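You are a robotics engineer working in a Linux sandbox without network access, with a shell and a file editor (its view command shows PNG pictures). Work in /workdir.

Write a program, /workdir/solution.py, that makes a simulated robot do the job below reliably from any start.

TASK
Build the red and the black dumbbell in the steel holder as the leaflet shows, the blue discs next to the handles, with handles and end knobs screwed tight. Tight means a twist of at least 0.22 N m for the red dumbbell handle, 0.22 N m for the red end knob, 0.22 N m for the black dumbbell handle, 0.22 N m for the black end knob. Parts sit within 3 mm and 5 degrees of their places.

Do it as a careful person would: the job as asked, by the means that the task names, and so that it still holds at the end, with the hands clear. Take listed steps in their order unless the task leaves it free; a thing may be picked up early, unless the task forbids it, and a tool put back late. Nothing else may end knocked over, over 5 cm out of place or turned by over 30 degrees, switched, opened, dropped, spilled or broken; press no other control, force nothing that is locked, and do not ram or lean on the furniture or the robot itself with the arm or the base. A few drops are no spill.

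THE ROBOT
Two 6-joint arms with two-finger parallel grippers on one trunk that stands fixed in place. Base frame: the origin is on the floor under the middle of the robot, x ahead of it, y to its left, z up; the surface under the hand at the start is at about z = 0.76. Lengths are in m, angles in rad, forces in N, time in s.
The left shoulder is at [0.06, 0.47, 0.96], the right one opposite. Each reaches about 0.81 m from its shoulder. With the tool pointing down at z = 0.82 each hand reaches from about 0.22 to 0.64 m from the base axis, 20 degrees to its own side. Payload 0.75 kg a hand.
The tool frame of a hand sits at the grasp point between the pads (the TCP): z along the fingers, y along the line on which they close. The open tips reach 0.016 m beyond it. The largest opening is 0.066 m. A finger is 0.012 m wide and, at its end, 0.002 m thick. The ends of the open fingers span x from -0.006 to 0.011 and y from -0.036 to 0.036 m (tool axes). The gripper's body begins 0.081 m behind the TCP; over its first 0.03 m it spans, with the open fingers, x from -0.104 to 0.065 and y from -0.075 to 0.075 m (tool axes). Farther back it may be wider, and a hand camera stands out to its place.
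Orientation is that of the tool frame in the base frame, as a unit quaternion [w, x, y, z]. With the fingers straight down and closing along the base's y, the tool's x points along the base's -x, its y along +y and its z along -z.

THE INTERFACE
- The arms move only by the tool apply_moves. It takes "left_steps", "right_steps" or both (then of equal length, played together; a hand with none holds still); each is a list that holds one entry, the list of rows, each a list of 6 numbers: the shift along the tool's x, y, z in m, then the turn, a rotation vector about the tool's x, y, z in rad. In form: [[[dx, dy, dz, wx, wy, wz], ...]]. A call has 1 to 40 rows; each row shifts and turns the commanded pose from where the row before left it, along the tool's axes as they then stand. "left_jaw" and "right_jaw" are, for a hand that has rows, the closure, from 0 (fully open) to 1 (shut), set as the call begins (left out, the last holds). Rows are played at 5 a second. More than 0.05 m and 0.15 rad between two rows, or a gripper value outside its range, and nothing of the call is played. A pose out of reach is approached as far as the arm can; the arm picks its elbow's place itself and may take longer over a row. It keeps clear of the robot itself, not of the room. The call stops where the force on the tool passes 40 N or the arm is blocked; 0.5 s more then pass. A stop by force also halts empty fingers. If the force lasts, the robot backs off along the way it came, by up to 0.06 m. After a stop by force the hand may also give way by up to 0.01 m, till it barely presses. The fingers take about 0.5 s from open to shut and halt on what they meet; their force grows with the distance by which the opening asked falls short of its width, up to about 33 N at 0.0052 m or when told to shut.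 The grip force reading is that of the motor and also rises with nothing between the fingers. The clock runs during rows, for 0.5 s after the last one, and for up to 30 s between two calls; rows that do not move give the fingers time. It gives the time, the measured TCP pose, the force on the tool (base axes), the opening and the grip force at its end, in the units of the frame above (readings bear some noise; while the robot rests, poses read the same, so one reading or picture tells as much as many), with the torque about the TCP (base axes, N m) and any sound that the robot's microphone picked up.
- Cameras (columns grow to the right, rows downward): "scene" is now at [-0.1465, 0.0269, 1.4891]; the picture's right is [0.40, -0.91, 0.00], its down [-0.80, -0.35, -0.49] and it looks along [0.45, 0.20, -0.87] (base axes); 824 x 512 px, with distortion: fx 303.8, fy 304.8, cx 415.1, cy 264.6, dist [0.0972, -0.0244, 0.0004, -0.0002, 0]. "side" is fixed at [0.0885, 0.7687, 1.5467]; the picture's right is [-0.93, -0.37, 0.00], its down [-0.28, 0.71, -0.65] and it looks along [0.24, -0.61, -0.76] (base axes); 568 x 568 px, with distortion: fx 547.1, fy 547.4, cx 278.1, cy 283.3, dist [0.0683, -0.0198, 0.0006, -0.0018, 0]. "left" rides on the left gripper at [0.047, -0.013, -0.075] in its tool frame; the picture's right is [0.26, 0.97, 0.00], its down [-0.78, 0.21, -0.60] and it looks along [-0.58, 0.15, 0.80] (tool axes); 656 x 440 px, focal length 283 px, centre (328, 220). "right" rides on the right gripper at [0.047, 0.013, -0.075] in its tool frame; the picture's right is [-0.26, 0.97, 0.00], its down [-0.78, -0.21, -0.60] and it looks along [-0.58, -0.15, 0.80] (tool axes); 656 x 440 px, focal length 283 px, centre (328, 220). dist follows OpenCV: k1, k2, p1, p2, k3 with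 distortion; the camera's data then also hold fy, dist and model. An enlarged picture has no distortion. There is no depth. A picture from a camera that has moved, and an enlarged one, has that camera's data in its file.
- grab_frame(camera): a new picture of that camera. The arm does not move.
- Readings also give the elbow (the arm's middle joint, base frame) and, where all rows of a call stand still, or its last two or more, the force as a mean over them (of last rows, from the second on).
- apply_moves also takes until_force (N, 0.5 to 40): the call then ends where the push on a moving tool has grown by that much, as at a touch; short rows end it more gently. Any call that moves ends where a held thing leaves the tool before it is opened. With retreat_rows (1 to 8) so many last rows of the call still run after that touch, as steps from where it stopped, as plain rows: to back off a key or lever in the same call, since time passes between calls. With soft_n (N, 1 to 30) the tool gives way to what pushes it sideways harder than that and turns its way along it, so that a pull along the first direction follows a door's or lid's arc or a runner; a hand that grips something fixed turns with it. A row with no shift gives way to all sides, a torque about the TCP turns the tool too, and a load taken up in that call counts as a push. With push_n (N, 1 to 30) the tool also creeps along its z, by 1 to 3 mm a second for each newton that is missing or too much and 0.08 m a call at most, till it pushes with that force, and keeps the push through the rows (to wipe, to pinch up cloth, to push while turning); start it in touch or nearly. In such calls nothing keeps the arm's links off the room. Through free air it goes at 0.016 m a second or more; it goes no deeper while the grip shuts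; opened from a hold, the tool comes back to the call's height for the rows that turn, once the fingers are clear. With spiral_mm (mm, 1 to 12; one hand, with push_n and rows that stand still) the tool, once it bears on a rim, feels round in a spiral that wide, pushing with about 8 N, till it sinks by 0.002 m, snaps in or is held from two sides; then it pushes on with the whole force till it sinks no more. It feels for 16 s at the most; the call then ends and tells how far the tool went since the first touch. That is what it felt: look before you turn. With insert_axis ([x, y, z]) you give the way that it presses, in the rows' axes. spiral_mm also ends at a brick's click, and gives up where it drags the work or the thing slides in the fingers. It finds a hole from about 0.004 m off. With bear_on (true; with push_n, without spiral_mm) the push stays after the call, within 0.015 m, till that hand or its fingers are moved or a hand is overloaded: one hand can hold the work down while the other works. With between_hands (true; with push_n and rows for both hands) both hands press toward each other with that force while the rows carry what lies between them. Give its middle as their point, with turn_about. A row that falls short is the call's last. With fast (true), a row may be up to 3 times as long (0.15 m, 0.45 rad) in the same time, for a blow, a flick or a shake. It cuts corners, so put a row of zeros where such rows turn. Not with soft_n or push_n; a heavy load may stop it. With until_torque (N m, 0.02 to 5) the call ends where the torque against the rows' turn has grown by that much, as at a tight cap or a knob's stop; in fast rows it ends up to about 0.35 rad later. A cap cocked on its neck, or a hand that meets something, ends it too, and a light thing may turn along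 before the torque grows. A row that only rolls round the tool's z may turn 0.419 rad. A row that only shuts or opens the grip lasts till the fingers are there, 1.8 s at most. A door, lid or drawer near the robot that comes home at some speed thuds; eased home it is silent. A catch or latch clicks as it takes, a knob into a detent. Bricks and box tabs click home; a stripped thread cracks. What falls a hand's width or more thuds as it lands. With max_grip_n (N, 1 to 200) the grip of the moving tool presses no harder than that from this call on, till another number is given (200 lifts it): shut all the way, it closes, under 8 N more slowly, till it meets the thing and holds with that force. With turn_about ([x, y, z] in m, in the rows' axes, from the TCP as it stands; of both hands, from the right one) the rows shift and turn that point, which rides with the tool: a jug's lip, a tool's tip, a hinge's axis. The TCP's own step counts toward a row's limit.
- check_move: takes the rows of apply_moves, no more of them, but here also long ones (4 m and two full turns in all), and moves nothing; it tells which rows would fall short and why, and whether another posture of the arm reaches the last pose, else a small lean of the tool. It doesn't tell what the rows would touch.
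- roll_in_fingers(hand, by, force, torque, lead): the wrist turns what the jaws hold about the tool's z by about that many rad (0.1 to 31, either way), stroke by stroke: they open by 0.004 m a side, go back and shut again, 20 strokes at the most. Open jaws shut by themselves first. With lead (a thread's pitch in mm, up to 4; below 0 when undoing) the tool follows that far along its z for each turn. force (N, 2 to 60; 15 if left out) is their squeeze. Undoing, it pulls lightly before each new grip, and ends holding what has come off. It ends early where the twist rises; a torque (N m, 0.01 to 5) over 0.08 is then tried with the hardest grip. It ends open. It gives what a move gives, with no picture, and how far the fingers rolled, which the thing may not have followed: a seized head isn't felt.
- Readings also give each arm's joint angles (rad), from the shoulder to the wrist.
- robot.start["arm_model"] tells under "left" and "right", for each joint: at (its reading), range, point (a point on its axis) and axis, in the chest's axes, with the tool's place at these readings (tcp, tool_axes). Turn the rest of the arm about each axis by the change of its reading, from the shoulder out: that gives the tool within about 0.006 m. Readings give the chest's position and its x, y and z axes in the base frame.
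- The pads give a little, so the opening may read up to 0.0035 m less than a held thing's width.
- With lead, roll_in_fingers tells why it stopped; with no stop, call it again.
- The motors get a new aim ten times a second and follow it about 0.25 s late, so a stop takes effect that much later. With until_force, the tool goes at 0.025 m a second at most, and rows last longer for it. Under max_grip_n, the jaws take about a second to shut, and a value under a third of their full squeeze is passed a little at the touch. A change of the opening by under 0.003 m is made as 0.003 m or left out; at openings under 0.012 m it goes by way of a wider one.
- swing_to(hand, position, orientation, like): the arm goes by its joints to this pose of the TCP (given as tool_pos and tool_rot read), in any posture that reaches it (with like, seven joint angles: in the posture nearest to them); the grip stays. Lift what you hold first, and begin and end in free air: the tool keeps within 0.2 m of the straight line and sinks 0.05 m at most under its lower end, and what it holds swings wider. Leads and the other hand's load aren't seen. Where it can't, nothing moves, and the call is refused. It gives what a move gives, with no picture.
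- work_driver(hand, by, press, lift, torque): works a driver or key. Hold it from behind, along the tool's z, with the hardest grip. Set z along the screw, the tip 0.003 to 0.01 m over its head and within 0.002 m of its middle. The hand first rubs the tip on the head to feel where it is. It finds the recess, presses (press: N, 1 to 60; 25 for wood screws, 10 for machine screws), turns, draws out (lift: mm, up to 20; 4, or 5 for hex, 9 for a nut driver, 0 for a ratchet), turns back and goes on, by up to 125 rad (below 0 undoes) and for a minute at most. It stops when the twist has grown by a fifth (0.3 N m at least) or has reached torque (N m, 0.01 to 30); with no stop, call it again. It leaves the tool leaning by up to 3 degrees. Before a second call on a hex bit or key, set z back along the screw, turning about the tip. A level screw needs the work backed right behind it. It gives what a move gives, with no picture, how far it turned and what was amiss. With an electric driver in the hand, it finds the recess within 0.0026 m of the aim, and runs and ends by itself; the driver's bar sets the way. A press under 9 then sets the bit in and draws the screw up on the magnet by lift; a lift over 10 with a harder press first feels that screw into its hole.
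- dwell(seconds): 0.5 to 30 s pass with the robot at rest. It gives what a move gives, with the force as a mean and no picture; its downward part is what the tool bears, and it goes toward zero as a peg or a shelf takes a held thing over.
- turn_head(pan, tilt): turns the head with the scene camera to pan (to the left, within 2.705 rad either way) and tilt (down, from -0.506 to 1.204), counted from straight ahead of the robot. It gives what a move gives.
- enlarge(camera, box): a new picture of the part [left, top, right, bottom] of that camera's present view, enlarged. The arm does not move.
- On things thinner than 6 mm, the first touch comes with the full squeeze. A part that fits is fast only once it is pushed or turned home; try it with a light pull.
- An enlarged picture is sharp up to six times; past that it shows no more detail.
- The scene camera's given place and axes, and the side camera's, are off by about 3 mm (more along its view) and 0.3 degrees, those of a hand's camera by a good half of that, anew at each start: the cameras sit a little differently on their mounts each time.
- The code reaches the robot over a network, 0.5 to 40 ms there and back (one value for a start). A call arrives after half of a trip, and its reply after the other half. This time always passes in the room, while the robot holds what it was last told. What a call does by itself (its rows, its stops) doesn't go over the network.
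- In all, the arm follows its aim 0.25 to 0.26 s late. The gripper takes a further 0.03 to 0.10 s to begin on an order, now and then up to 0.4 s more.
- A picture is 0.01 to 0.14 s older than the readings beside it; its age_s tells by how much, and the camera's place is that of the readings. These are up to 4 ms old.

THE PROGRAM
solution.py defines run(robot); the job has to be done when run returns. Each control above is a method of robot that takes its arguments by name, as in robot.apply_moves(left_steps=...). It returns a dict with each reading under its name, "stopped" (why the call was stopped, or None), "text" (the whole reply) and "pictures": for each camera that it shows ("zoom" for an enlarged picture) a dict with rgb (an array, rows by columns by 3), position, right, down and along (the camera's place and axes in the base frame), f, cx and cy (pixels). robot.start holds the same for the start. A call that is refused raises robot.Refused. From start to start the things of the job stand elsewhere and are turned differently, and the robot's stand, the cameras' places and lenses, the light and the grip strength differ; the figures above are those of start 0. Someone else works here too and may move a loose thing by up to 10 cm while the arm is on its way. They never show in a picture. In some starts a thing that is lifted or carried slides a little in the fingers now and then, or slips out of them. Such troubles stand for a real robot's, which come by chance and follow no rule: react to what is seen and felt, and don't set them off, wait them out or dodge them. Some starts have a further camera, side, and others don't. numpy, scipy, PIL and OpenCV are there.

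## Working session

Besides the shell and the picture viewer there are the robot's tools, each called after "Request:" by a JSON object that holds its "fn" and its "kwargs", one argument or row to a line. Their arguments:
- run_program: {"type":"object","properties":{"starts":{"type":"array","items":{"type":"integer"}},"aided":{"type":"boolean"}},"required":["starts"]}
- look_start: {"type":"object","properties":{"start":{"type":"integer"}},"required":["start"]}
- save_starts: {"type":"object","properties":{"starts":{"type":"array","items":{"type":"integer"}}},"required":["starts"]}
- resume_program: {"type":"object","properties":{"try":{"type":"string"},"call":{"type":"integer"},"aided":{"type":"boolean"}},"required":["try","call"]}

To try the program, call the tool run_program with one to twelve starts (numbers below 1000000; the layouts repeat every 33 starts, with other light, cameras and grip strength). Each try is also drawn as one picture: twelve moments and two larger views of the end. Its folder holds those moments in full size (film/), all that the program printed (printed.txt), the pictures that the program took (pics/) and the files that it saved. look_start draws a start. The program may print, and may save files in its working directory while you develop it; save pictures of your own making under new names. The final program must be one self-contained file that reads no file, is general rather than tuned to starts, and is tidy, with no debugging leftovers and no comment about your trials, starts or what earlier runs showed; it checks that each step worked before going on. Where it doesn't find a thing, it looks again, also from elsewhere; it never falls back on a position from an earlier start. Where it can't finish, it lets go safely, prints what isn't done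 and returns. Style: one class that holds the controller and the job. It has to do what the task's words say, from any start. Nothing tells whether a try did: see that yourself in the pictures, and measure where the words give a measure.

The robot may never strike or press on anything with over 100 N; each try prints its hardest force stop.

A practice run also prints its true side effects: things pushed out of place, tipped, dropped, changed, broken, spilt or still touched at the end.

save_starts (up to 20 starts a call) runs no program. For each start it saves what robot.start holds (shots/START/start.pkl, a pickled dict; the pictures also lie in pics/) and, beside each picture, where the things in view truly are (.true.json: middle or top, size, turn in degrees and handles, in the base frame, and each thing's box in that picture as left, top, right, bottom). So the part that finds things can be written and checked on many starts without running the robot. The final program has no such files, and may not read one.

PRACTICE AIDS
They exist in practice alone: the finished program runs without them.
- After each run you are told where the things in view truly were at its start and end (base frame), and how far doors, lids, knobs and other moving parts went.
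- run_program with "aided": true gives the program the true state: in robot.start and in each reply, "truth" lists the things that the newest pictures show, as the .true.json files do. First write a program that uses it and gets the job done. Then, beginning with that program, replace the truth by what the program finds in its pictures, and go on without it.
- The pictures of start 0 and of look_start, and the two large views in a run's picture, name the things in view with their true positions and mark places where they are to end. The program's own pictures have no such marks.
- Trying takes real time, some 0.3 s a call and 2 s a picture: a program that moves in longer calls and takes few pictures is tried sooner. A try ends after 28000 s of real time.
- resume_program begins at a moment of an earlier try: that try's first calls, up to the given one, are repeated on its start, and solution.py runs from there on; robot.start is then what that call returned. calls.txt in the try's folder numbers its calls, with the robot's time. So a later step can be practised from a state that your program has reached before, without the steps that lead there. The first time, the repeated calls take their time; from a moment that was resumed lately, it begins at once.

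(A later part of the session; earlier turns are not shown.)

```bash
cd /workdir; sed -n 830,1200p dev/main.py
```

```text
        return [part for part in loose if tilt_of(part.frame) < 0.1
                and not any(norm(other.pos - part.pos - UP * part.shape.height) < 0.01 for other in loose)]

    def sight_discs(self, arm, view, discs):
        """Finds the discs in a hand camera's picture, which may point some degrees off."""
        view, blobs = self.in_room(arm, view), []
        for colour in DISCS:
            _, _, stats, centres = cv2.connectedComponentsWithStats(view.masks[colour].astype(np.uint8))
            blobs += [(colour, centre) for stat, centre in zip(stats[1:], centres[1:]) if 200 < stat[4] < 9000]
        discs = [disc for disc in discs if (disc.pos - view.pos) @ view.axes[:, 2] > 0.08]
        pairs = [(disc, centre, centre - project(view, disc.pos + UP * disc.shape.height / 2))
                 for disc in discs for colour, centre in blobs if colour == disc.colour]
        pairs = [pair for pair in pairs if norm(pair[2]) < 65]
        groups = [[other for other in pairs if norm(other[2] - pair[2]) < 16] for pair in pairs]
        group = max(groups, key=len, default=[])

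        def shifted(change):
            return Record(**{**vars(view), 'pos': view.pos + change[:3] * 0.006, 'axes': rot(change[3:] * 0.05) @ view.axes})

        if len(group) >= 3:
            points = np.array([disc.pos + UP * disc.shape.height / 2 for disc, _, _ in group])
            centres = np.array([centre for _, centre, _ in group])
            view = shifted(least_squares(lambda c: np.r_[(project(shifted(c), points) - centres).ravel() / 2, c],
                                         np.zeros(6), loss='soft_l1').x)
        fits = [(disc, self.track(view, disc.shape, disc.colour, disc.pos, np.eye(3), np.array([0.005, 0.005, 0.004, 0, 0, 0]), 0.007))
                for disc in discs if sample(view.clear, project(view, disc.pos)[None, None]).item() > 0.5]
        return [(disc, fit) for disc, fit in fits if fit.support > 0.7 and len(fit.points) > 50]

    def sight_fingertips(self, arm, view):
        """The inner edges of the fingertips in a picture; they tell where the camera sits on the tool."""
        seen, matches = self.on_tool(arm, view), []
        seen.clear = np.ones_like(seen.clear)
        for side in (-1, 1):
            points = np.array([[x, side * (view.gap / 2 - 0.0002), 0.016] for x in np.linspace(0, 0.006, 5)])
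            pixels = project(seen, points)
            along = (pixels[-1] - pixels[0]) / norm(pixels[-1] - pixels[0])
            normals = np.tile(side * along[::-1] * [1, -1], (len(points), 1))
            pixels, good, _ = self.edges(seen, pixels, normals, 12, 'black')
            good &= sample(view.masks['black'], (pixels + normals * np.arange(4, 16)[:, None, None])).max(0) < 0.3
            matches.append((points[good], pixels[good], normals[good]))
        return [np.vstack(column) for column in zip(*matches)]

    def adjust(self, arm, sightings, discs):
        """Fits the arm's errors to all the edges that its camera has seen; gives the usual miss in pixels.

        The discs' places, and how far each colour's outline seems shrunk, are fitted along with them."""
        index = {id(disc): i for i, disc in enumerate(discs)}

        def misses(x):
            fit, shrinks, shifts = x[:18] * FIT_SPREAD, 0.4 + 0.3 * x[18:21], x[21:].reshape(-1, 2) * 0.002
            rows = []
            for view, seen, (points, pixels, normals) in sightings:
                rows.append(((project(self.on_tool(arm, view, fit), points) - pixels) * normals).sum(1))
                view = self.in_room(arm, view, fit)
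                for disc, match in seen:
                    at = match.points[::4] + disc.pos + np.r_[shifts[index[id(disc)]], 0]
                    rows.append(((project(view, at) - match.pixels[::4]) * match.normals[::4]).sum(1)
                                - shrinks[DISCS.index(disc.colour)])
            return np.r_[np.concatenate(rows) / 0.5, x]

        start = np.r_[arm.fit / FIT_SPREAD, np.zeros(3 + 2 * len(discs))]
        result = least_squares(misses, start, loss='soft_l1', max_nfev=25)
        arm.fit = result.x[:18] * FIT_SPREAD
        return np.median(abs(result.fun)) * 0.5

    def calibrate(self, arm):
        """Looks at the discs from several postures and learns where the tool truly is."""
        discs = [part for part in self.parts if part.kind in DISCS]
        own = np.mean(sorted((disc.pos for disc in discs), key=lambda p: norm(p - arm.shoulder))[:6], axis=0)
        shared = min((disc.pos for disc in discs), key=lambda p: max(norm(p - a.shoulder) for a in self.arms.values()))
        stations = [(own, 0.36, 0, 0), (own, 0.38, 1.7, 0.2), (own, 0.35, -1.9, -0.2), ((own + shared) / 2, 0.38, -1.5, 0),
                    (shared, 0.25, -2.6, 0), (shared, 0.22, -0.9, 0), (shared, 0.33, 0.3, 0.3), ((own + shared) / 2, 0.37, 1.6, 0),
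                    (own, 0.35, 2.7, 0), (own - [0.04, 0, 0], 0.22, 2.0, 0)]
        sightings, arm.fit = [], np.zeros(18)
        for place, distance, roll, lean in stations:
            self.station(arm, place, distance, roll, lean)
            view = self.look(arm.name)
            sightings.append((view, self.sight_discs(arm, view, discs), self.sight_fingertips(arm, view)))
            if len(sightings) in (1, 3):
                self.adjust(arm, sightings, discs)
        self.adjust(arm, sightings, discs)
        sightings = [(view, self.sight_discs(arm, view, discs), tips) for view, _, tips in sightings]
        if self.adjust(arm, sightings, discs) > 0.5 or sum(len(seen) > 0 for _, seen, _ in sightings) < 5:
            raise RuntimeError(f'the {arm.name} arm could not be calibrated')

    # ---------------------------------------------------------------- planning

    def socket(self, tower):
        """The middle of the floor of a dumbbell's socket."""
        return np.r_[(self.holder.pos + self.holder.frame[:, 0] * tower.side * SOCKET_OFFSET)[:2], SOCKET_FLOOR]

    def seat(self, tower):
        """Where a dumbbell's next part comes to lie, and how far its rod stands out over that."""
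        seat, rise = self.socket(tower), SOCKET_RIM - SOCKET_FLOOR
        for part in tower.parts:
            seat, rise = np.r_[part.pos[:2], seat[2] + part.shape.shoulder], max(rise, part.shape.height) - part.shape.shoulder
        return seat, rise

    def nearest_arm(self, place):
        return min(self.arms.values(), key=lambda arm: norm(place - arm.shoulder))

    def grip_yaws(self, part):
        """The tool's yaws at which the fingers meet a knob's flats."""
        return heading(part.frame[:, 1]) + HEXAGON if part.kind == 'knob' else None

    def pile(self, place):
        return [part for part in self.parts if norm((part.pos - place)[:2]) < 0.02]

    def around(self, place):
        """The obstacles that stand out over a place, but for those in the pile there."""
        return self.obstacles(self.pile(place), place[2] + 0.009)

    def plan(self, arm, part, start, goal, rise):
        """The best way for an arm to pick a part up at one place and to bring it down on another."""
        pinch, ends = UP * part.shape.grip[0], (self.around(start), self.around(goal))
        ways = [(self.posture(arm, start + pinch, 0.03, lean, ends[0], self.grip_yaws(part)),
                 self.posture(arm, goal + pinch, rise + 0.012, lean, ends[1])) for lean in LEANS]
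        grip, drop = min(ways, key=lambda way: way[0].cost + way[1].cost)
        grip.cost += drop.cost
        return grip

    def level_places(self, part, pedestals):
        """Where a part can stand: on the bare table, on a tray between two slots, or on top of a resting disc."""
        places = self.bare_table + [(one.slot + two.slot) / 2 for one, two in combinations(self.parts, 2)
                                    if norm(one.slot - two.slot) < 0.1]
        places += [other.pos + UP * other.shape.height for other in self.resting_parts()
                   if pedestals and other.kind in DISCS and other is not part and other.shape.radius > part.shape.radius - 0.003]
        rows = self.obstacles([part])
        return [place for place in places if (norm(rows[:, :2] - place[:2], axis=1) - rows[:, 3])[rows[:, 2] > place[2] + 0.003].min()
                > part.shape.radius + 0.003]

    def route(self, part, tower):
        """The plan for the first leg of a part's way, and the place of the relay if it takes both arms."""
        seat, rise = self.seat(tower)
        direct = min((self.plan(arm, part, part.pos, seat, rise) for arm in self.arms.values()), key=lambda way: way.cost)
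        options = [(direct.cost, direct, None)]
        for place in self.level_places(part, pedestals=True) if direct.cost > 2 else []:
            if all(norm((place - arm.shoulder)[:2]) < 0.62 for arm in self.arms.values()) and norm(place - part.pos) > 0.03:
                builder = self.nearest_arm(seat)
                onward = self.plan(builder, part, place, seat, rise).cost + 1.5
                for feeder in self.arms.values() if onward < direct.cost else []:
                    first = self.plan(feeder, part, part.pos, place, 0.01)
                    options.append((first.cost + onward, first, place))
        return min(options, key=lambda option: option[0])[1:]

    def choose(self, tower, kind):
        """Of two like discs, the one clear of the handles comes first, and the one that both arms reach last."""
        def rank(part):
            crowded = any(other.kind == 'handle' and 0 < norm(other.pos - part.pos) < 0.1 for other in self.parts)
            return crowded, -max(norm(part.pos - arm.shoulder) for arm in self.arms.values())

        return min((part for part in self.parts if part.kind == kind and part.owner == tower.colour and not part.mounted), key=rank)

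    # ---------------------------------------------------------------- finding a part

    def hover(self, arm, part, pinch, frame):
        """Brings the open hand over a part, where the camera sees it between the fingers."""
        point = part.pos + part.frame[:, 2] * pinch
        top = part.pos[2] + part.frame[2, 2] * part.shape.height
        aside = frame[:, 0] * [1, 1, 0] * (0.03 if top > point[2] + 0.03 and part.kind == 'handle' else 0.005)
        self.travel(arm, np.r_[point[:2], max(top + 0.035, point[2] + 0.055)] + aside, frame)

    def refine(self, view, shape, guess, side, depth, turns):
        """Fits all the edges of a part near a guess: within `side` across the line of sight, `depth` along it, and these turns."""
        sight = guess.pos + guess.frame[:, 2] * shape.shoulder / 2 - view.pos
        shifts = lattice((side, 0.0005), (side, 0.0005), (depth, 0.0015)) @ [[1, 0, 0], [0, 1, 0], sight / sight[2]]
        return self.sweep(view, shape, guess.pos, guess.frame, shifts, turns, 0.0003,
                          np.r_[0.002, 0.002, 0.002, abs(turns).max(0).clip(0, 0.06)], shape.shoulder / 2)

    def locate(self, arm, part):
        """Corrects a resting part's place by the hand's camera; tells whether it is there.

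        Its colour gives the first guess, and where that fits badly, the place at which it is expected."""
        shape, fallen, hexagonal = part.shape, tilt_of(part.frame) > 0.1, part.kind in ('end', 'knob')
        view = self.close_up(arm, part.pos + part.frame[:, 2] * shape.shoulder * 0.6, 0.14 + shape.shoulder)
        if part.kind == 'end' and part.mounted:
            shape, guesses = Record(**{**vars(shape), 'body': None, 'details': shape.details[2:]}), []
        else:
            places = part.pos - resting(shape, part.frame) + lattice((0.024, 0.003), (0.024, 0.003), (0, 1))
            guesses = self.spot(view, part.kind, part.colour, places, [part.frame], FALLEN / 2 if fallen else RAISED)[:1]
        fits = []
        for guess in guesses + [part]:
            if part.mounted and part.kind in DISCS:
                self.hide_column(view, guess.pos, guess.frame, 0.008, shape.shoulder, 0.07)
            sway = (0.015, 0.015) if part.kind == 'handle' else (0, 1)
            spin = (np.pi / 6 if guess is part else 0.06, 0.03) if hexagonal else (0, 1)
            turns = lattice(*[(0.03, 0.03)] * 3) if fallen else lattice(sway, sway, spin)
            fit = self.refine(view, shape, guess, 0.004 if guess is part else 0.002, 0.0045 if part.mounted else 0.009, turns)
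            coloured = sample(view.masks[part.colour], project(view, part.shape.body * [0.7, 0.7, 1] @ fit.frame.T + fit.pos)[None])
            if fit.score > 0.6 and coloured.mean() > 0.3 if guess is part else fit.score > 0.45:
                fits.append(fit)
                if fit.score > 0.75:
                    break
        part.lost = not fits
        if fits:
            best = max(fits, key=lambda fit: fit.score)
            part.pos, part.frame = best.pos, best.frame
        return not part.lost

    def strays(self, view, part, places, frames):
        """What looks like a lost part in a picture, upright or in these attitudes, apart from the parts that are known."""
        for other in self.parts:
            if other.colour == part.colour and not other.lost:
                self.hide(view, (other.shape.body * [1.1, 1.1, 1]) @ other.frame.T + other.pos, view.masks[part.colour])
        view.masks[part.colour] *= view.clear
        return (self.spot(view, part.kind, part.colour, places, spread=RAISED),
                self.spot(view, part.kind, part.colour, places, frames, FALLEN))

    def inspect(self, part, place, roll, lean=0.0, rise=0.0):
        """Looks closely for a lost part, in any attitude, at a place or up to `rise` above it; tells whether it is there."""
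        arm, shape, sway = self.nearest_arm(place), part.shape, lattice(*[(0.05, 0.05)] * 3)
        place = place + UP * (0.008 + rise / 2)
        self.use(arm)
        self.station(arm, place, 0.2 + 0.6 * shape.shoulder, roll, lean)
        view = self.close_up(arm, place, 0.2 + shape.shoulder)
        places = place + lattice((0.044, 0.004), (0.044, 0.004), (0.01 + rise / 2, 0.01))
        upright, fallen = self.strays(view, part, places, ATTITUDES)
        guesses = [(guess, lattice((0, 1), (0, 1), (0.05, 0.05))) for guess in upright[:2]] + [(guess, sway) for guess in fallen[:5]]
        two_ended, fits = shape.height > shape.shoulder, []
        for guess, turns in guesses:
            ways = [guess, flipped(shape, guess)]
            for way in ways if two_ended else [max(ways, key=lambda way: way.frame[2, 2])]:
                fit = self.refine(view, shape, way, 0.001 if turns is sway else 0.003, 0.018, turns)
                if turns is sway and fit.score > 0.4:
                    fit = self.refine(view, shape, fit, 0.001, 0.009, sway / 2)
                fit.evidence *= 1 if turns is sway else 1.1
                if (shape.hull @ fit.frame.T + fit.pos)[:, 2].min() > TABLE - 0.004:
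                    fits.append(fit)
        best = max(fits, key=lambda fit: fit.evidence, default=None)
        if not best or best.score < 0.55 or two_ended and any(
                fit.evidence > best.evidence - 6 for fit in fits if fit.frame[:, 2] @ best.frame[:, 2] < 0):
            return False
        if part.kind == 'knob':
            facing, averted = sorted([best, flipped(shape, best)], key=lambda way: norm(way.pos - view.pos))
            hole = self.sweep(view, KNOB_HOLE, facing.pos, facing.frame, lattice(*[(0.001, 0.0005)] * 3), np.zeros((1, 3)), 0.0003, STANDING / 20)
            best = facing if hole.score > 0.5 else averted
        part.pos, part.frame, part.lost = best.pos, best.frame, False
        return True

    def seek(self, part):
        """Looks for a lost part where it was last and on the rods there, then by the head's camera, then by the hands' from above.

        A like part in its last place is taken as lost too, since it may lie on that."""
        last = np.r_[part.pos[:2], TRAY]
        for other in self.resting_parts():
            other.lost = other.kind == part.kind and norm((other.pos - last)[:2]) < 0.03
        rods = [(seat, rise) for seat, rise in map(self.seat, self.towers.values()) if norm((seat - last)[:2]) < 0.05]
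        if any(self.inspect(part, place, 0, rise=rise) for place, rise in [(last, 0), *rods]):
            return
        outlooks = [None, last, None, *(self.holder.pos + [x, y, 0] for x in (0.1, -0.08) for y in (0.12, -0.12))]
        for attempt, outlook in enumerate(outlooks):
            if outlook is None:
                view = self.overview(attempt)
            else:
                self.use(self.nearest_arm(outlook))
                self.station(self.nearest_arm(outlook), outlook, 0.4, 0)
                view = self.look(self.nearest_arm(outlook).name)
            seen, fits = [], sum(self.strays(view, part, self.table_grid(TRAY, 0.006, 0.3), ATTITUDES[:15]), [])
            for fit in sorted(fits, key=lambda fit: 0.3 * norm(fit.pos - last) - fit.score):
                place = np.r_[(fit.pos + fit.frame[:, 2] * part.shape.shoulder / 2)[:2], TRAY]
                if 0.18 < norm(place - self.nearest_arm(place).shoulder) < 0.75 and all(norm(place - other) > 0.03 for other in seen):
                    seen.append(place)
            if any(self.inspect(part, place, roll) for place in seen[:3] for roll in (attempt % 3 - 1.0, 2.4)):
                return

    # ---------------------------------------------------------------- handling

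    def pick(self, way, part, grip, force=200):
        """Grips a part at a height on its axis, and lifts it clear."""
        arm, (pinch, width), frame = way.arm, grip, tool_frame(way.yaw, way.lean)
        if way.room < -0.012:
            raise RuntimeError(f'there is no room to grip the {part.name}')
        self.use(arm)
        for _ in range(3):
            expected = part.pos
            self.hover(arm, part, pinch, frame)
            if not self.locate(arm, part):
                raise RuntimeError(f'the {part.name} is not where it was expected')
            if norm(part.pos - expected) < 0.008:
                break
        tilt = tilt_of(part.frame)
        if np.sin(tilt) > 0.3:
            frame = tool_frame(way.yaw + wrap(heading(part.frame[:, 2]) - way.yaw, np.pi), way.lean)
        elif part.kind == 'knob':
            frame = tool_frame(way.yaw + wrap(self.grip_yaws(part)[0] - way.yaw, np.pi / 3), way.lean)
        pos = part.pos + part.frame[:, 2] * pinch - frame @ PINCH
        above = pos + UP * max(part.shape.shoulder - pinch + 0.012, 0.008)
        self.glide(arm, np.r_[pos[:2], self.pose(arm)[0][2]], frame)
        self.glide(arm, above + UP * 0.012, frame)
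        self.align(arm, above, frame, 0.0008)
        self.sink(arm, pos[2], 0.002, 0.002)
        pos, frame = self.pose(arm)
        self.shut_hand(arm, force)
        if not -0.0045 < self.gap(arm) - width < (0.008 if width == HEX_FLATS and tilt > 0.1 else 0.002):
            self.felt += [[*(pos + frame @ [0, side * 0.035, 0.016]), 0.002] for side in (-1, 1)]
            part.missed.append(grip)
            raise RuntimeError(f'the {arm.name} hand did not get hold of the {part.name}')
        arm.held, self.felt, part.missed = self.hold_of(arm, part, pinch), [], []
        rods = [seat[2] + rise - part.pos[2] for seat, rise in map(self.seat, self.towers.values()) if norm((seat - part.pos)[:2]) < 0.02]
        self.plumb(arm, pos[2] + 0.035 + max([pinch * np.sin(tilt), *rods]))
        self.settle(arm)

    def hold_of(self, arm, part, pinch):
        """How a part sits in the tool's frame, once the fingers have centred and squared it."""
        pos, frame = self.pose(arm)
        point, frame = frame.T @ (part.pos + part.frame[:, 2] * pinch - pos) * [1, 0, 1], frame.T @ part.frame
        axis = np.clip(frame[:, 2], [-1, -0.01, -1], [1, 0.01, 1])
        frame = rot(turn_between(frame[:, 2], axis / norm(axis))) @ frame
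        if part.kind == 'knob' and self.gap(arm) < HEX_FLATS + 0.002:
            frame = frame @ rot(UP * wrap(heading(frame[1]), np.pi / 3))
        return Record(part=part, pinch=pinch, gap=self.gap(arm), pos=point - frame[:, 2] * pinch, frame=frame)

    def check_hold(self, arm, swing=0.0):
        """Measures how the part sits in the fingers, and tells whether it could.

        The part may have slid, a long one as far as its rod goes, or swung by up to `swing` about them."""
        held, shape = arm.held, arm.held.part.shape
        pos, frame = self.pose(arm)
        middle = held.pos + held.frame[:, 2] * shape.shoulder / 2
        view = self.on_tool(arm, self.close_up(arm, pos + frame @ middle, 0.09 + 0.4 * shape.shoulder + 2 * swing * held.pinch))
        sight = (middle - view.pos) * [1, 0, 1] / (middle - view.pos)[2]
        spin, step = 0.06 if held.part.kind == 'end' else 0, 0.04 if held.pinch < 0.02 else 0.02
        slides, fits = np.arange(0, shape.height - held.pinch + 0.01, 0.015) if held.pinch > 0.02 else [], []
        for scope, sway, slide in [(1, 2, 0), (3, 6, 0), *((3, 12, slide) for slide in slides)]:
            shifts = lattice((0.002 * scope, 0.0005), (0.0005, 0.0005), (0.004 * scope, 0.001)) @ [[1, 0, 0], [0, 1, 0], sight]
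            turns = [rotvec(rot([0, angle, 0]) @ rot(held.frame[:, 2] * twist))
                     for angle, twist in lattice((step * sway + swing, step), (spin, 0.03))]
            fits.append(self.sweep(view, shape, held.pos - held.frame[:, 2] * slide, held.frame, shifts, turns, 0.0003,
                                   np.array([0.002, 0.0005, 0.002, 0.01, 0.05, spin]), held.pinch + slide))
            fits[-1].score -= 0.02 * (scope - 1)
            if fits[-1].score > 0.7:
                break
        fit = max(fits, key=lambda fit: fit.score)
        if fit.score > 0.55:
            held.pos, held.frame, held.pinch = fit.pos, fit.frame, (PINCH - fit.pos) @ fit.frame[:, 2]
        return fit.score > 0.55

    def held_lean(self, arm):
        """The tool's lean at which the held part stands upright, or as nearly as the wrist allows."""
        return np.clip(np.arctan2(-arm.held.frame[0, 2], -arm.held.frame[2, 2]), -MOST_LEAN, MOST_LEAN)

    def upright(self, arm, yaw):
        """The tool's axes, near this yaw, at which the held part stands upright."""
        frame = tool_frame(yaw, self.held_lean(arm))
        rest = turn_between(frame @ arm.held.frame[:, 2], UP)
        return rot(rest) @ frame if norm(rest) < 0.15 else frame

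    def carrying_posture(self, arm, place, rise, yaws=None):
        return self.posture(arm, place + UP * arm.held.pinch, rise, self.held_lean(arm), self.around(place), yaws)

    def lower(self, arm, foot, frame, depth, slack, tolerance):
        """Brings the held part's origin to a point and sinks it; tells whether it went that deep, but for `slack`."""
        pos = foot - frame @ arm.held.pos
        self.glide(arm, pos + UP * 0.012, frame, 0.008)
        self.align(arm, pos, frame, tolerance)
        return self.sink(arm, pos[2] - depth, slack)

    def unload(self, arm):
        """Lets the support take the held part's weight."""
        loaded = self.sag(arm, arm.anchor)
        self.command(arm, [arm.aim - loaded * share for share in (0.3, 0.6, 0.9, 0.9)])

    def release(self, arm):
        held, (pos, frame), arm.held = arm.held, self.pose(arm), None
        part = held.part
        part.pos, part.frame = pos + frame @ held.pos, rot(turn_between(frame @ held.frame[:, 2], UP)) @ frame @ held.frame
        self.open_hand(arm)
        self.withdraw(arm, part)

    def withdraw(self, arm, part):
        self.plumb(arm, max(part.pos[2] + part.shape.height + 0.035, self.pose(arm)[0][2] + 0.01), 0.006)
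```

```bash
cd /workdir; sed -n 1200,1545p dev/main.py
```

```text
        self.plumb(arm, max(part.pos[2] + part.shape.height + 0.035, self.pose(arm)[0][2] + 0.01), 0.006)
        self.settle(arm)

    def set_down(self, arm, place=None, shun=None):
        """Stands the held part on a place, or on the handiest free one, which may have to lie away from a point.

        A handle that leans over as it comes down is lifted and set down anew."""
        held, part = arm.held, arm.held.part
        self.check_hold(arm)
        if place is None:
            here = self.pose(arm)[0]
            places = [place for place in self.level_places(part, pedestals=False) if shun is None or norm(place - shun) > 0.17]
            place = min(sorted(places, key=lambda place: norm(place - here))[:80], default=part.slot,
                        key=lambda place: self.carrying_posture(arm, place, 0.03).cost + 3 * norm(place - here))
        yaw = self.carrying_posture(arm, place, 0.03).yaw
        frame = self.upright(arm, yaw)
        self.travel(arm, place + resting(part.shape, frame @ held.frame) + UP * (0.035 + 0.15 * held.pinch) - frame @ held.pos, frame)
        for last in (False, False, True):
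            seen, frame = self.check_hold(arm), self.upright(arm, yaw)
            watched = seen and not last and held.pinch > 0.1 and tilt_of(frame @ held.frame) < 0.05
            self.lower(arm, place + resting(part.shape, frame @ held.frame) + UP * 0.012, frame, 0.013, 0.0025, 0.0015)
            self.unload(arm)
            if not watched or self.check_hold(arm) and tilt_of(self.pose(arm)[1] @ held.frame) < 0.08:
                break
            self.plumb(arm, self.pose(arm)[0][2] + 0.04)
            self.settle(arm)
        self.release(arm)
        part.pos[2] = place[2]

    def righting_way(self, part, ignore=()):
        """The best way to grip a part that lies or leans, for turning it upright."""
        axis, tilt, obstacles, ways = part.frame[:, 2], tilt_of(part.frame), self.obstacles([*self.pile(part.pos), *ignore]), []
        upside_down = tilt > np.pi - 0.3
        for arm, grip, side, lean in product(self.arms.values(), part.shape.righting_grips, (-1, 1), np.linspace(0, MOST_LEAN, 6)):
            way = self.posture(arm, part.pos + axis * grip[0], 0.035 + grip[0] * np.sin(tilt), side * lean, obstacles,
                               self.grip_yaws(part) if upside_down else [heading(-side * axis)])
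            short = max(min(tilt, np.pi / 2) - lean - MOST_LEAN, 0)
            way.grip = grip
            way.cost += (0.5 * part.shape.righting_grips.index(grip) + 20 * short * (grip[0] < 0.02)
                         + 6 * part.missed.count(grip) + 10 * (way.room < 0))
            ways.append(way)
        return min(ways, key=lambda way: way.cost)

    def make_room(self, part, way):
        """Moves the loose part aside that most hampers a way to grip; tells whether there was one."""
        loose = [other for other in self.resting_parts() if norm(other.pos - part.pos) < 0.15 + part.shape.shoulder]
        room, other = max(((self.righting_way(part, [other]).room, other) for other in loose), key=lambda pair: pair[0], default=(-1, None))
        if room < way.room + 0.004:
            return False
        way = min((self.posture(arm, other.pos + UP * other.shape.grip[0], 0.03, lean, self.around(other.pos), self.grip_yaws(other))
                   for arm, lean in product(self.arms.values(), LEANS)), key=lambda way: way.cost)
        self.pick(way, other, other.shape.grip)
        self.set_down(way.arm, shun=part.pos + part.frame[:, 2] * part.shape.shoulder)
        return True

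    def stand_up(self, part):
        """Picks up a part that lies or leans, turns it upright as far as the wrist goes, and sets it down.

        A long part is held lightly near its top at first, so that it swings down by its own weight.
        Which side of a lying knob has the hole shows only in a look along its axis."""
        if part.kind == 'knob' and abs(part.frame[2, 2]) < 0.5:
            roll, part.lost = wrap(heading(part.frame[:, 2]) - self.bearing(self.nearest_arm(part.pos), part.pos), np.pi), True
            if not any(self.inspect(part, part.pos - resting(part.shape, part.frame), roll + offset, 0.4) for offset in (0, 0.4, -0.4)):
                return
        way = self.righting_way(part)
        if way.room < 0.003 and self.make_room(part, way):
            return
        arm, pinch = way.arm, way.grip[0]
        self.pick(way, part, way.grip, 10 if pinch > 0.02 else 200)
        if pinch > 0.02:
            self.shut_hand(arm)
            held = arm.held
            swing = turn_between(held.frame[:, 2], UP @ self.pose(arm)[1]) / 2
            frame = rot(swing) @ held.frame
            held.pos, held.frame = held.pos + (held.frame - frame)[:, 2] * pinch, frame
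            self.check_hold(arm, norm(swing))
        self.set_down(arm)
        part.lost = True

    # ---------------------------------------------------------------- fitting

    def hold_beside(self, arm, target, frame, rise, room):
        """Takes the held part `rise` over a target, and so far aside that the camera has `room` round that in clear view."""
        held, shape = arm.held, arm.held.part.shape
        view = self.on_tool(arm, arm.camera)
        view.clear = np.ones(view.size, np.float32)
        self.hide_fingers(view, self.gap(arm))
        self.hide_column(view, held.pos, held.frame, shape.radius, 0, shape.shoulder)
        view.clear[[0, -1]] = view.clear[:, [0, -1]] = 0
        offsets = lattice((0.09, 0.003), (0.09, 0.003), (0, 1)) + UP * rise
        positions, frames = self.within_reach(arm, target + offsets, [frame] * len(offsets), held.pos)
        points = ((target - positions)[:, None] @ frames)[:, 0]
        free = sample(cv2.distanceTransform(view.clear.astype(np.uint8), cv2.DIST_L2, 5), project(view, points)[None])[0]
        depth = (points - view.pos) @ view.axes[:, 2]
        free *= depth ** 2 / norm(points - view.pos, axis=1) / view.f
        best = (np.minimum(free, room) - 0.1 * norm(offsets, axis=1) - 0.02 * norm(frames[..., 2] - frame[:, 2], axis=1)).argmax()
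        self.travel(arm, positions[best], frames[best])

    def find_tip(self, arm, expected):
        """The middle of a rod's top, from a close-up."""
        view = self.close_up(arm, expected, 0.04)
        fit = self.sweep(view, ROD_TIP, expected, np.eye(3), lattice((0.012, 0.0003), (0.012, 0.0003), (0, 1)), np.zeros((1, 3)),
                         0.0002, np.array([0.001, 0.001, 0, 0, 0, 0]))
        return fit.pos if fit.score > 0.45 + 10 * norm(fit.pos - expected) else None

    def sight_tip(self, arm, tip, frame):
        """Holds the part beside and above a rod, and finds the rod's top next to it."""
        for attempt in range(4):
            self.hold_beside(arm, tip, frame, 0.02 + 0.007 * attempt, 0.016 + 0.004 * attempt)
            found = self.find_tip(arm, tip)
            if found is not None:
                if norm(found - tip) < 0.006:
                    return found
                tip = found
        raise RuntimeError('the top of the rod is not where it was')

    def thread(self, arm, tower):
        """Lowers the held disc, handle or knob over the dumbbell's rod. After a miss it aims a little aside."""
        part, (seat, rise) = arm.held.part, self.seat(tower)
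        tip = seat + UP * rise
        self.check_hold(arm)
        yaw = self.carrying_posture(arm, seat, rise + 0.012).yaw
        for offset in ((0, 0), (0, 0), (1, 0), (-1, 0), (0, 1), (0, -1), (0, 0)):
            tip = self.sight_tip(arm, tip, self.upright(arm, yaw))
            self.check_hold(arm)
            frame, slack = self.upright(arm, yaw), 0.006 if part.kind == 'knob' else 0.0035
            entry = (tip - frame @ arm.held.pos)[2]
            if (self.lower(arm, tip + UP * 0.004 + rot(UP * yaw) @ [*offset, 0] * 0.001, frame, 0.012, slack, 0.0005)
                    and (part.kind not in DISCS or self.slide_down(arm, entry - rise - 0.001) < entry - 0.008)):
                break
            self.plumb(arm, entry + 0.02)
            self.settle(arm)
        else:
            raise RuntimeError(f'the {part.name} does not go on the rod')
        for other in tower.parts:
            other.pos = other.pos + (tip - seat) * [1, 1, 0]
        self.unload(arm)
        self.release(arm)

    def slide_down(self, arm, height):
        """Takes a disc down its rod in stages; gives the height that the TCP came to.

        Where the disc wedges, the hand eases off, and leaves the rest to its weight."""
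        start = self.pose(arm, arm.anchor)[0][2]
        for stage in np.linspace(start, height, int((start - height) / 0.012) + 2)[1:]:
            lag = self.plumb(arm, stage)
            if lag > 0.01:
                self.plumb(arm, stage + lag - 0.003)
                break
        return stage + lag

    def socket_end(self, arm, tower):
        """Sets the held end into its socket, flats to flats."""
        held = arm.held

        def fitting_frame():
            yaw = heading(self.holder.frame[:, 0]) - heading(self.upright(arm, 0) @ held.frame[:, 0])
            return self.upright(arm, self.carrying_posture(arm, self.socket(tower), 0.03, yaw + HEXAGON).yaw)

        self.check_hold(arm)
        for _ in range(5):
            seat = self.socket(tower)
            self.hold_beside(arm, seat, fitting_frame(), 0.075, 0.04)
            if not self.find_socket(arm, tower):
                self.review()
                continue
            if norm(self.socket(tower) - seat) > 0.01:
                continue
            self.check_hold(arm)
            frame, seat = fitting_frame(), self.socket(tower)
            self.travel(arm, seat + UP * 0.05 - frame @ held.pos, frame)
            if self.lower(arm, np.r_[seat[:2], SOCKET_RIM + 0.005], frame, SOCKET_RIM - SOCKET_FLOOR + 0.007, 0.0055, 0.0007):
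                self.unload(arm)
                return self.release(arm)
            self.plumb(arm, (seat - frame @ held.pos)[2] + 0.04)
            self.settle(arm)
        raise RuntimeError(f'the {held.part.name} does not go into its socket')

    def find_socket(self, arm, tower):
        """Corrects the holder's pose by a close-up of a socket's rim; tells whether that is there."""
        held, (pos, frame), seat = arm.held, self.pose(arm), self.socket(tower)
        view = self.close_up(arm, seat, 0.16)
        self.hide_column(view, pos + frame @ held.pos, frame @ held.frame, 0.026, 0, held.part.shape.shoulder)
        fit = self.sweep(view, SOCKET, seat, self.holder.frame, lattice((0.015, 0.001), (0.015, 0.001), (0, 1)),
                         lattice((0, 1), (0, 1), (0.06, 0.03)), 0.0005, np.array([0.002, 0.002, 0.001, 0, 0, 0.03]))
        if fit.score > 0.75:
            self.holder = Record(pos=np.r_[(fit.pos - fit.frame[:, 0] * tower.side * SOCKET_OFFSET)[:2], TABLE], frame=fit.frame)
        return fit.score > 0.75

    def screw(self, arm, part, seat):
        """Turns a handle or knob that rests on its thread, stroke by stroke, till it stops.

        A slow stroke from a fresh grip then gives it its twist. A far dumbbell is reached with the hand
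        leaning, and in shorter strokes."""
        (pinch, width), obstacles = part.shape.turning_grip, self.around(part.pos)
        bearing, height = self.bearing(arm, part.pos), part.pos[2]

        def effort(way):
            half, lean = way
            frames = np.array([tool_frame(bearing + roll, lean) for roll in np.linspace(-half, half, 13)])
            return self.strain(arm, part.pos + UP * pinch, 0.012, frames, obstacles)[0].max() + 1 / half + 2 * abs(lean)

        def pose_at(roll, turned=0.0):
            frame = tool_frame(bearing + roll, lean)
            foot = np.r_[part.pos[:2], max(height - THREAD_PITCH * turned / (2 * np.pi), seat[2] - 0.001)]
            return foot + UP * pinch - frame @ (PINCH * UP), frame

        half, lean = min(product(HEXAGON[1:] / 2, LEANS), key=effort)
        roll = self.grip_yaws(part)[0] - bearing if part.kind == 'knob' else half
        pos, frame = pose_at(0)
        self.glide(arm, np.r_[pos[:2], self.pose(arm)[0][2]], frame)
        self.glide(arm, pos + UP * 0.012, frame)
        at, resists = 0.0, False
        while height > seat[2] - 0.004:
            start = half + 0.1 - (half + 0.1 - roll) % (np.pi / 3)
            self.follow(arm, map(pose_at, np.linspace(at, start, int(abs(start - at) / 0.13) + 2)))
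            self.align(arm, *pose_at(start), 0.0008)
            self.shut_hand(arm)
            if not -0.0045 < self.gap(arm) - width < 0.003:
                raise RuntimeError(f'the {arm.name} hand did not get hold of the {part.name}')
            stroke, pace = (0.5, 0.02) if resists else (start + half, 0.12 if height - seat[2] > 0.0025 else 0.07)
            turns = np.linspace(0, stroke, int(stroke / pace) + 2)[1:]
            stopped = self.follow(arm, (pose_at(start - turn, turn) for turn in turns), until_torque=TIGHT if resists else 0.2)
            at = roll = wrap(yaw_and_tilt(self.pose(arm)[1])[0] - bearing)
            self.open_hand(arm)
            if stopped and resists:
                return self.withdraw(arm, part)
            height, resists = height - THREAD_PITCH * (start - roll) / (2 * np.pi), bool(stopped)
        raise RuntimeError(f'the {part.name} does not get tight')

    # ---------------------------------------------------------------- the job

    def use(self, arm):
        for other in self.arms.values():
            if other is not arm:
                self.park(other)

    def fetch(self, part, tower):
        """Gets a part into a hand that reaches its dumbbell, by way of the other hand if need be.

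        Lost parts that are tall are sought first, as the hands could run into them."""
        for other in sorted(self.parts, key=lambda other: (other.shape.height < 0.03, other is not part)):
            if other.lost and (other is part or other.shape.height > 0.03):
                self.seek(other)
            elif other.lost:
                self.inspect(other, np.r_[other.pos[:2], TRAY], 0)
        for _ in range(10):
            if part.lost:
                raise RuntimeError(f'the {part.name} is nowhere to be seen')
            if tilt_of(part.frame) > 0.1:
                self.stand_up(part)
                if part.lost:
                    self.seek(part)
                continue
            way, place = self.route(part, tower)
            self.pick(way, part, part.shape.grip)
            if place is None:
                return way.arm
            self.set_down(way.arm, place)
        raise RuntimeError(f'the {part.name} cannot be brought to the holder')

    def confirm(self, arm, part, seat, heights):
        """Looks whether a part is on its dumbbell, at about one of these heights over its seat; gives the true one."""
        frame, slack = self.pose(arm)[1], 0.004
        inward = -np.sign(wrap(yaw_and_tilt(frame)[0] - self.bearing(arm, seat)))
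        for roll, height in product((0, 0.7 * inward), heights):
            part.pos, part.mounted = seat + UP * height, True
            part.frame = self.holder.frame if part.kind == 'end' else np.eye(3)
            self.hover(arm, part, part.shape.grip[0], rot(UP * roll) @ frame)
            if self.locate(arm, part) and norm((part.pos - seat)[:2]) < 0.006 and -slack < part.pos[2] - seat[2] < max(heights) + slack:
                return part.pos[2] - seat[2]
        part.mounted, part.lost = False, True

    def mount(self, part, tower):
        """Brings a part to its seat and makes it fast, going on from wherever an earlier attempt left it."""
        seat = self.seat(tower)[0]
        arm, thread = self.nearest_arm(seat), THREADS.get(part.kind, 0)
        if part.mounted or part.lost and norm((part.pos - seat)[:2]) < 0.02:
            self.use(arm)
            self.confirm(arm, part, seat, np.unique([thread, thread / 2, 0]))
        if not part.mounted:
            arm = self.fetch(part, tower)
            (self.socket_end if part.kind == 'end' else self.thread)(arm, tower)
            seat = self.seat(tower)[0]
            if self.confirm(arm, part, seat, [thread]) is None:
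                raise RuntimeError(f'the {part.name} is not on its seat')
        if thread:
            self.screw(arm, part, seat)
            height = self.confirm(arm, part, seat, [0, thread / 2, thread])
            if height is None or height > 0.0025:
                raise RuntimeError(f'the {part.name} stopped short of its seat')
        tower.parts.append(part)

    def let_go(self):
        """Sets down whatever the hands hold, and takes them out of the way."""
        for arm in sorted(self.arms.values(), key=lambda arm: arm.parked):
            if not arm.parked:
                self.settle(arm)
            if arm.held:
                self.set_down(arm)
            elif self.gap(arm) < 0.06:
                self.open_hand(arm)
            self.park(arm)

    def persist(self, step, *arguments):
        """Does a step; when it goes wrong, clears the hands, looks again and repeats it."""
        for attempt in range(ATTEMPTS):
            try:
                if attempt:
                    self.let_go()
                    if self.parts:
                        self.review()
                return step(*arguments)
            except self.troubles as trouble:
                print(f'Trouble: {trouble}.')
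                if attempt == ATTEMPTS - 1:
                    raise

    def prepare(self):
        self.persist(self.survey)
        for arm in self.arms.values():
            self.persist(self.calibrate, arm)
            self.park(arm)
        side = 1 if self.holder.frame[1, 0] > 0 else -1
        self.towers['red'].side, self.towers['black'].side = side, -side

    def build(self):
        try:
            self.prepare()
            for kind in LEAFLET:
                for tower in self.towers.values():
                    self.persist(self.mount, self.choose(tower, kind), tower)
            print('Both dumbbells are built, with handles and knobs tight.')
        except self.troubles as trouble:
            print(f'Giving up: {trouble}.')
            for tower in self.towers.values():
                print(f'Not done on the {tower.colour} dumbbell:', ', '.join(LEAFLET[len(tower.parts):]) or 'nothing')
        for _ in range(3):
            with suppress(*self.troubles):
                return self.let_go()


def run(robot):
    DumbbellBuilder(robot).build()
```

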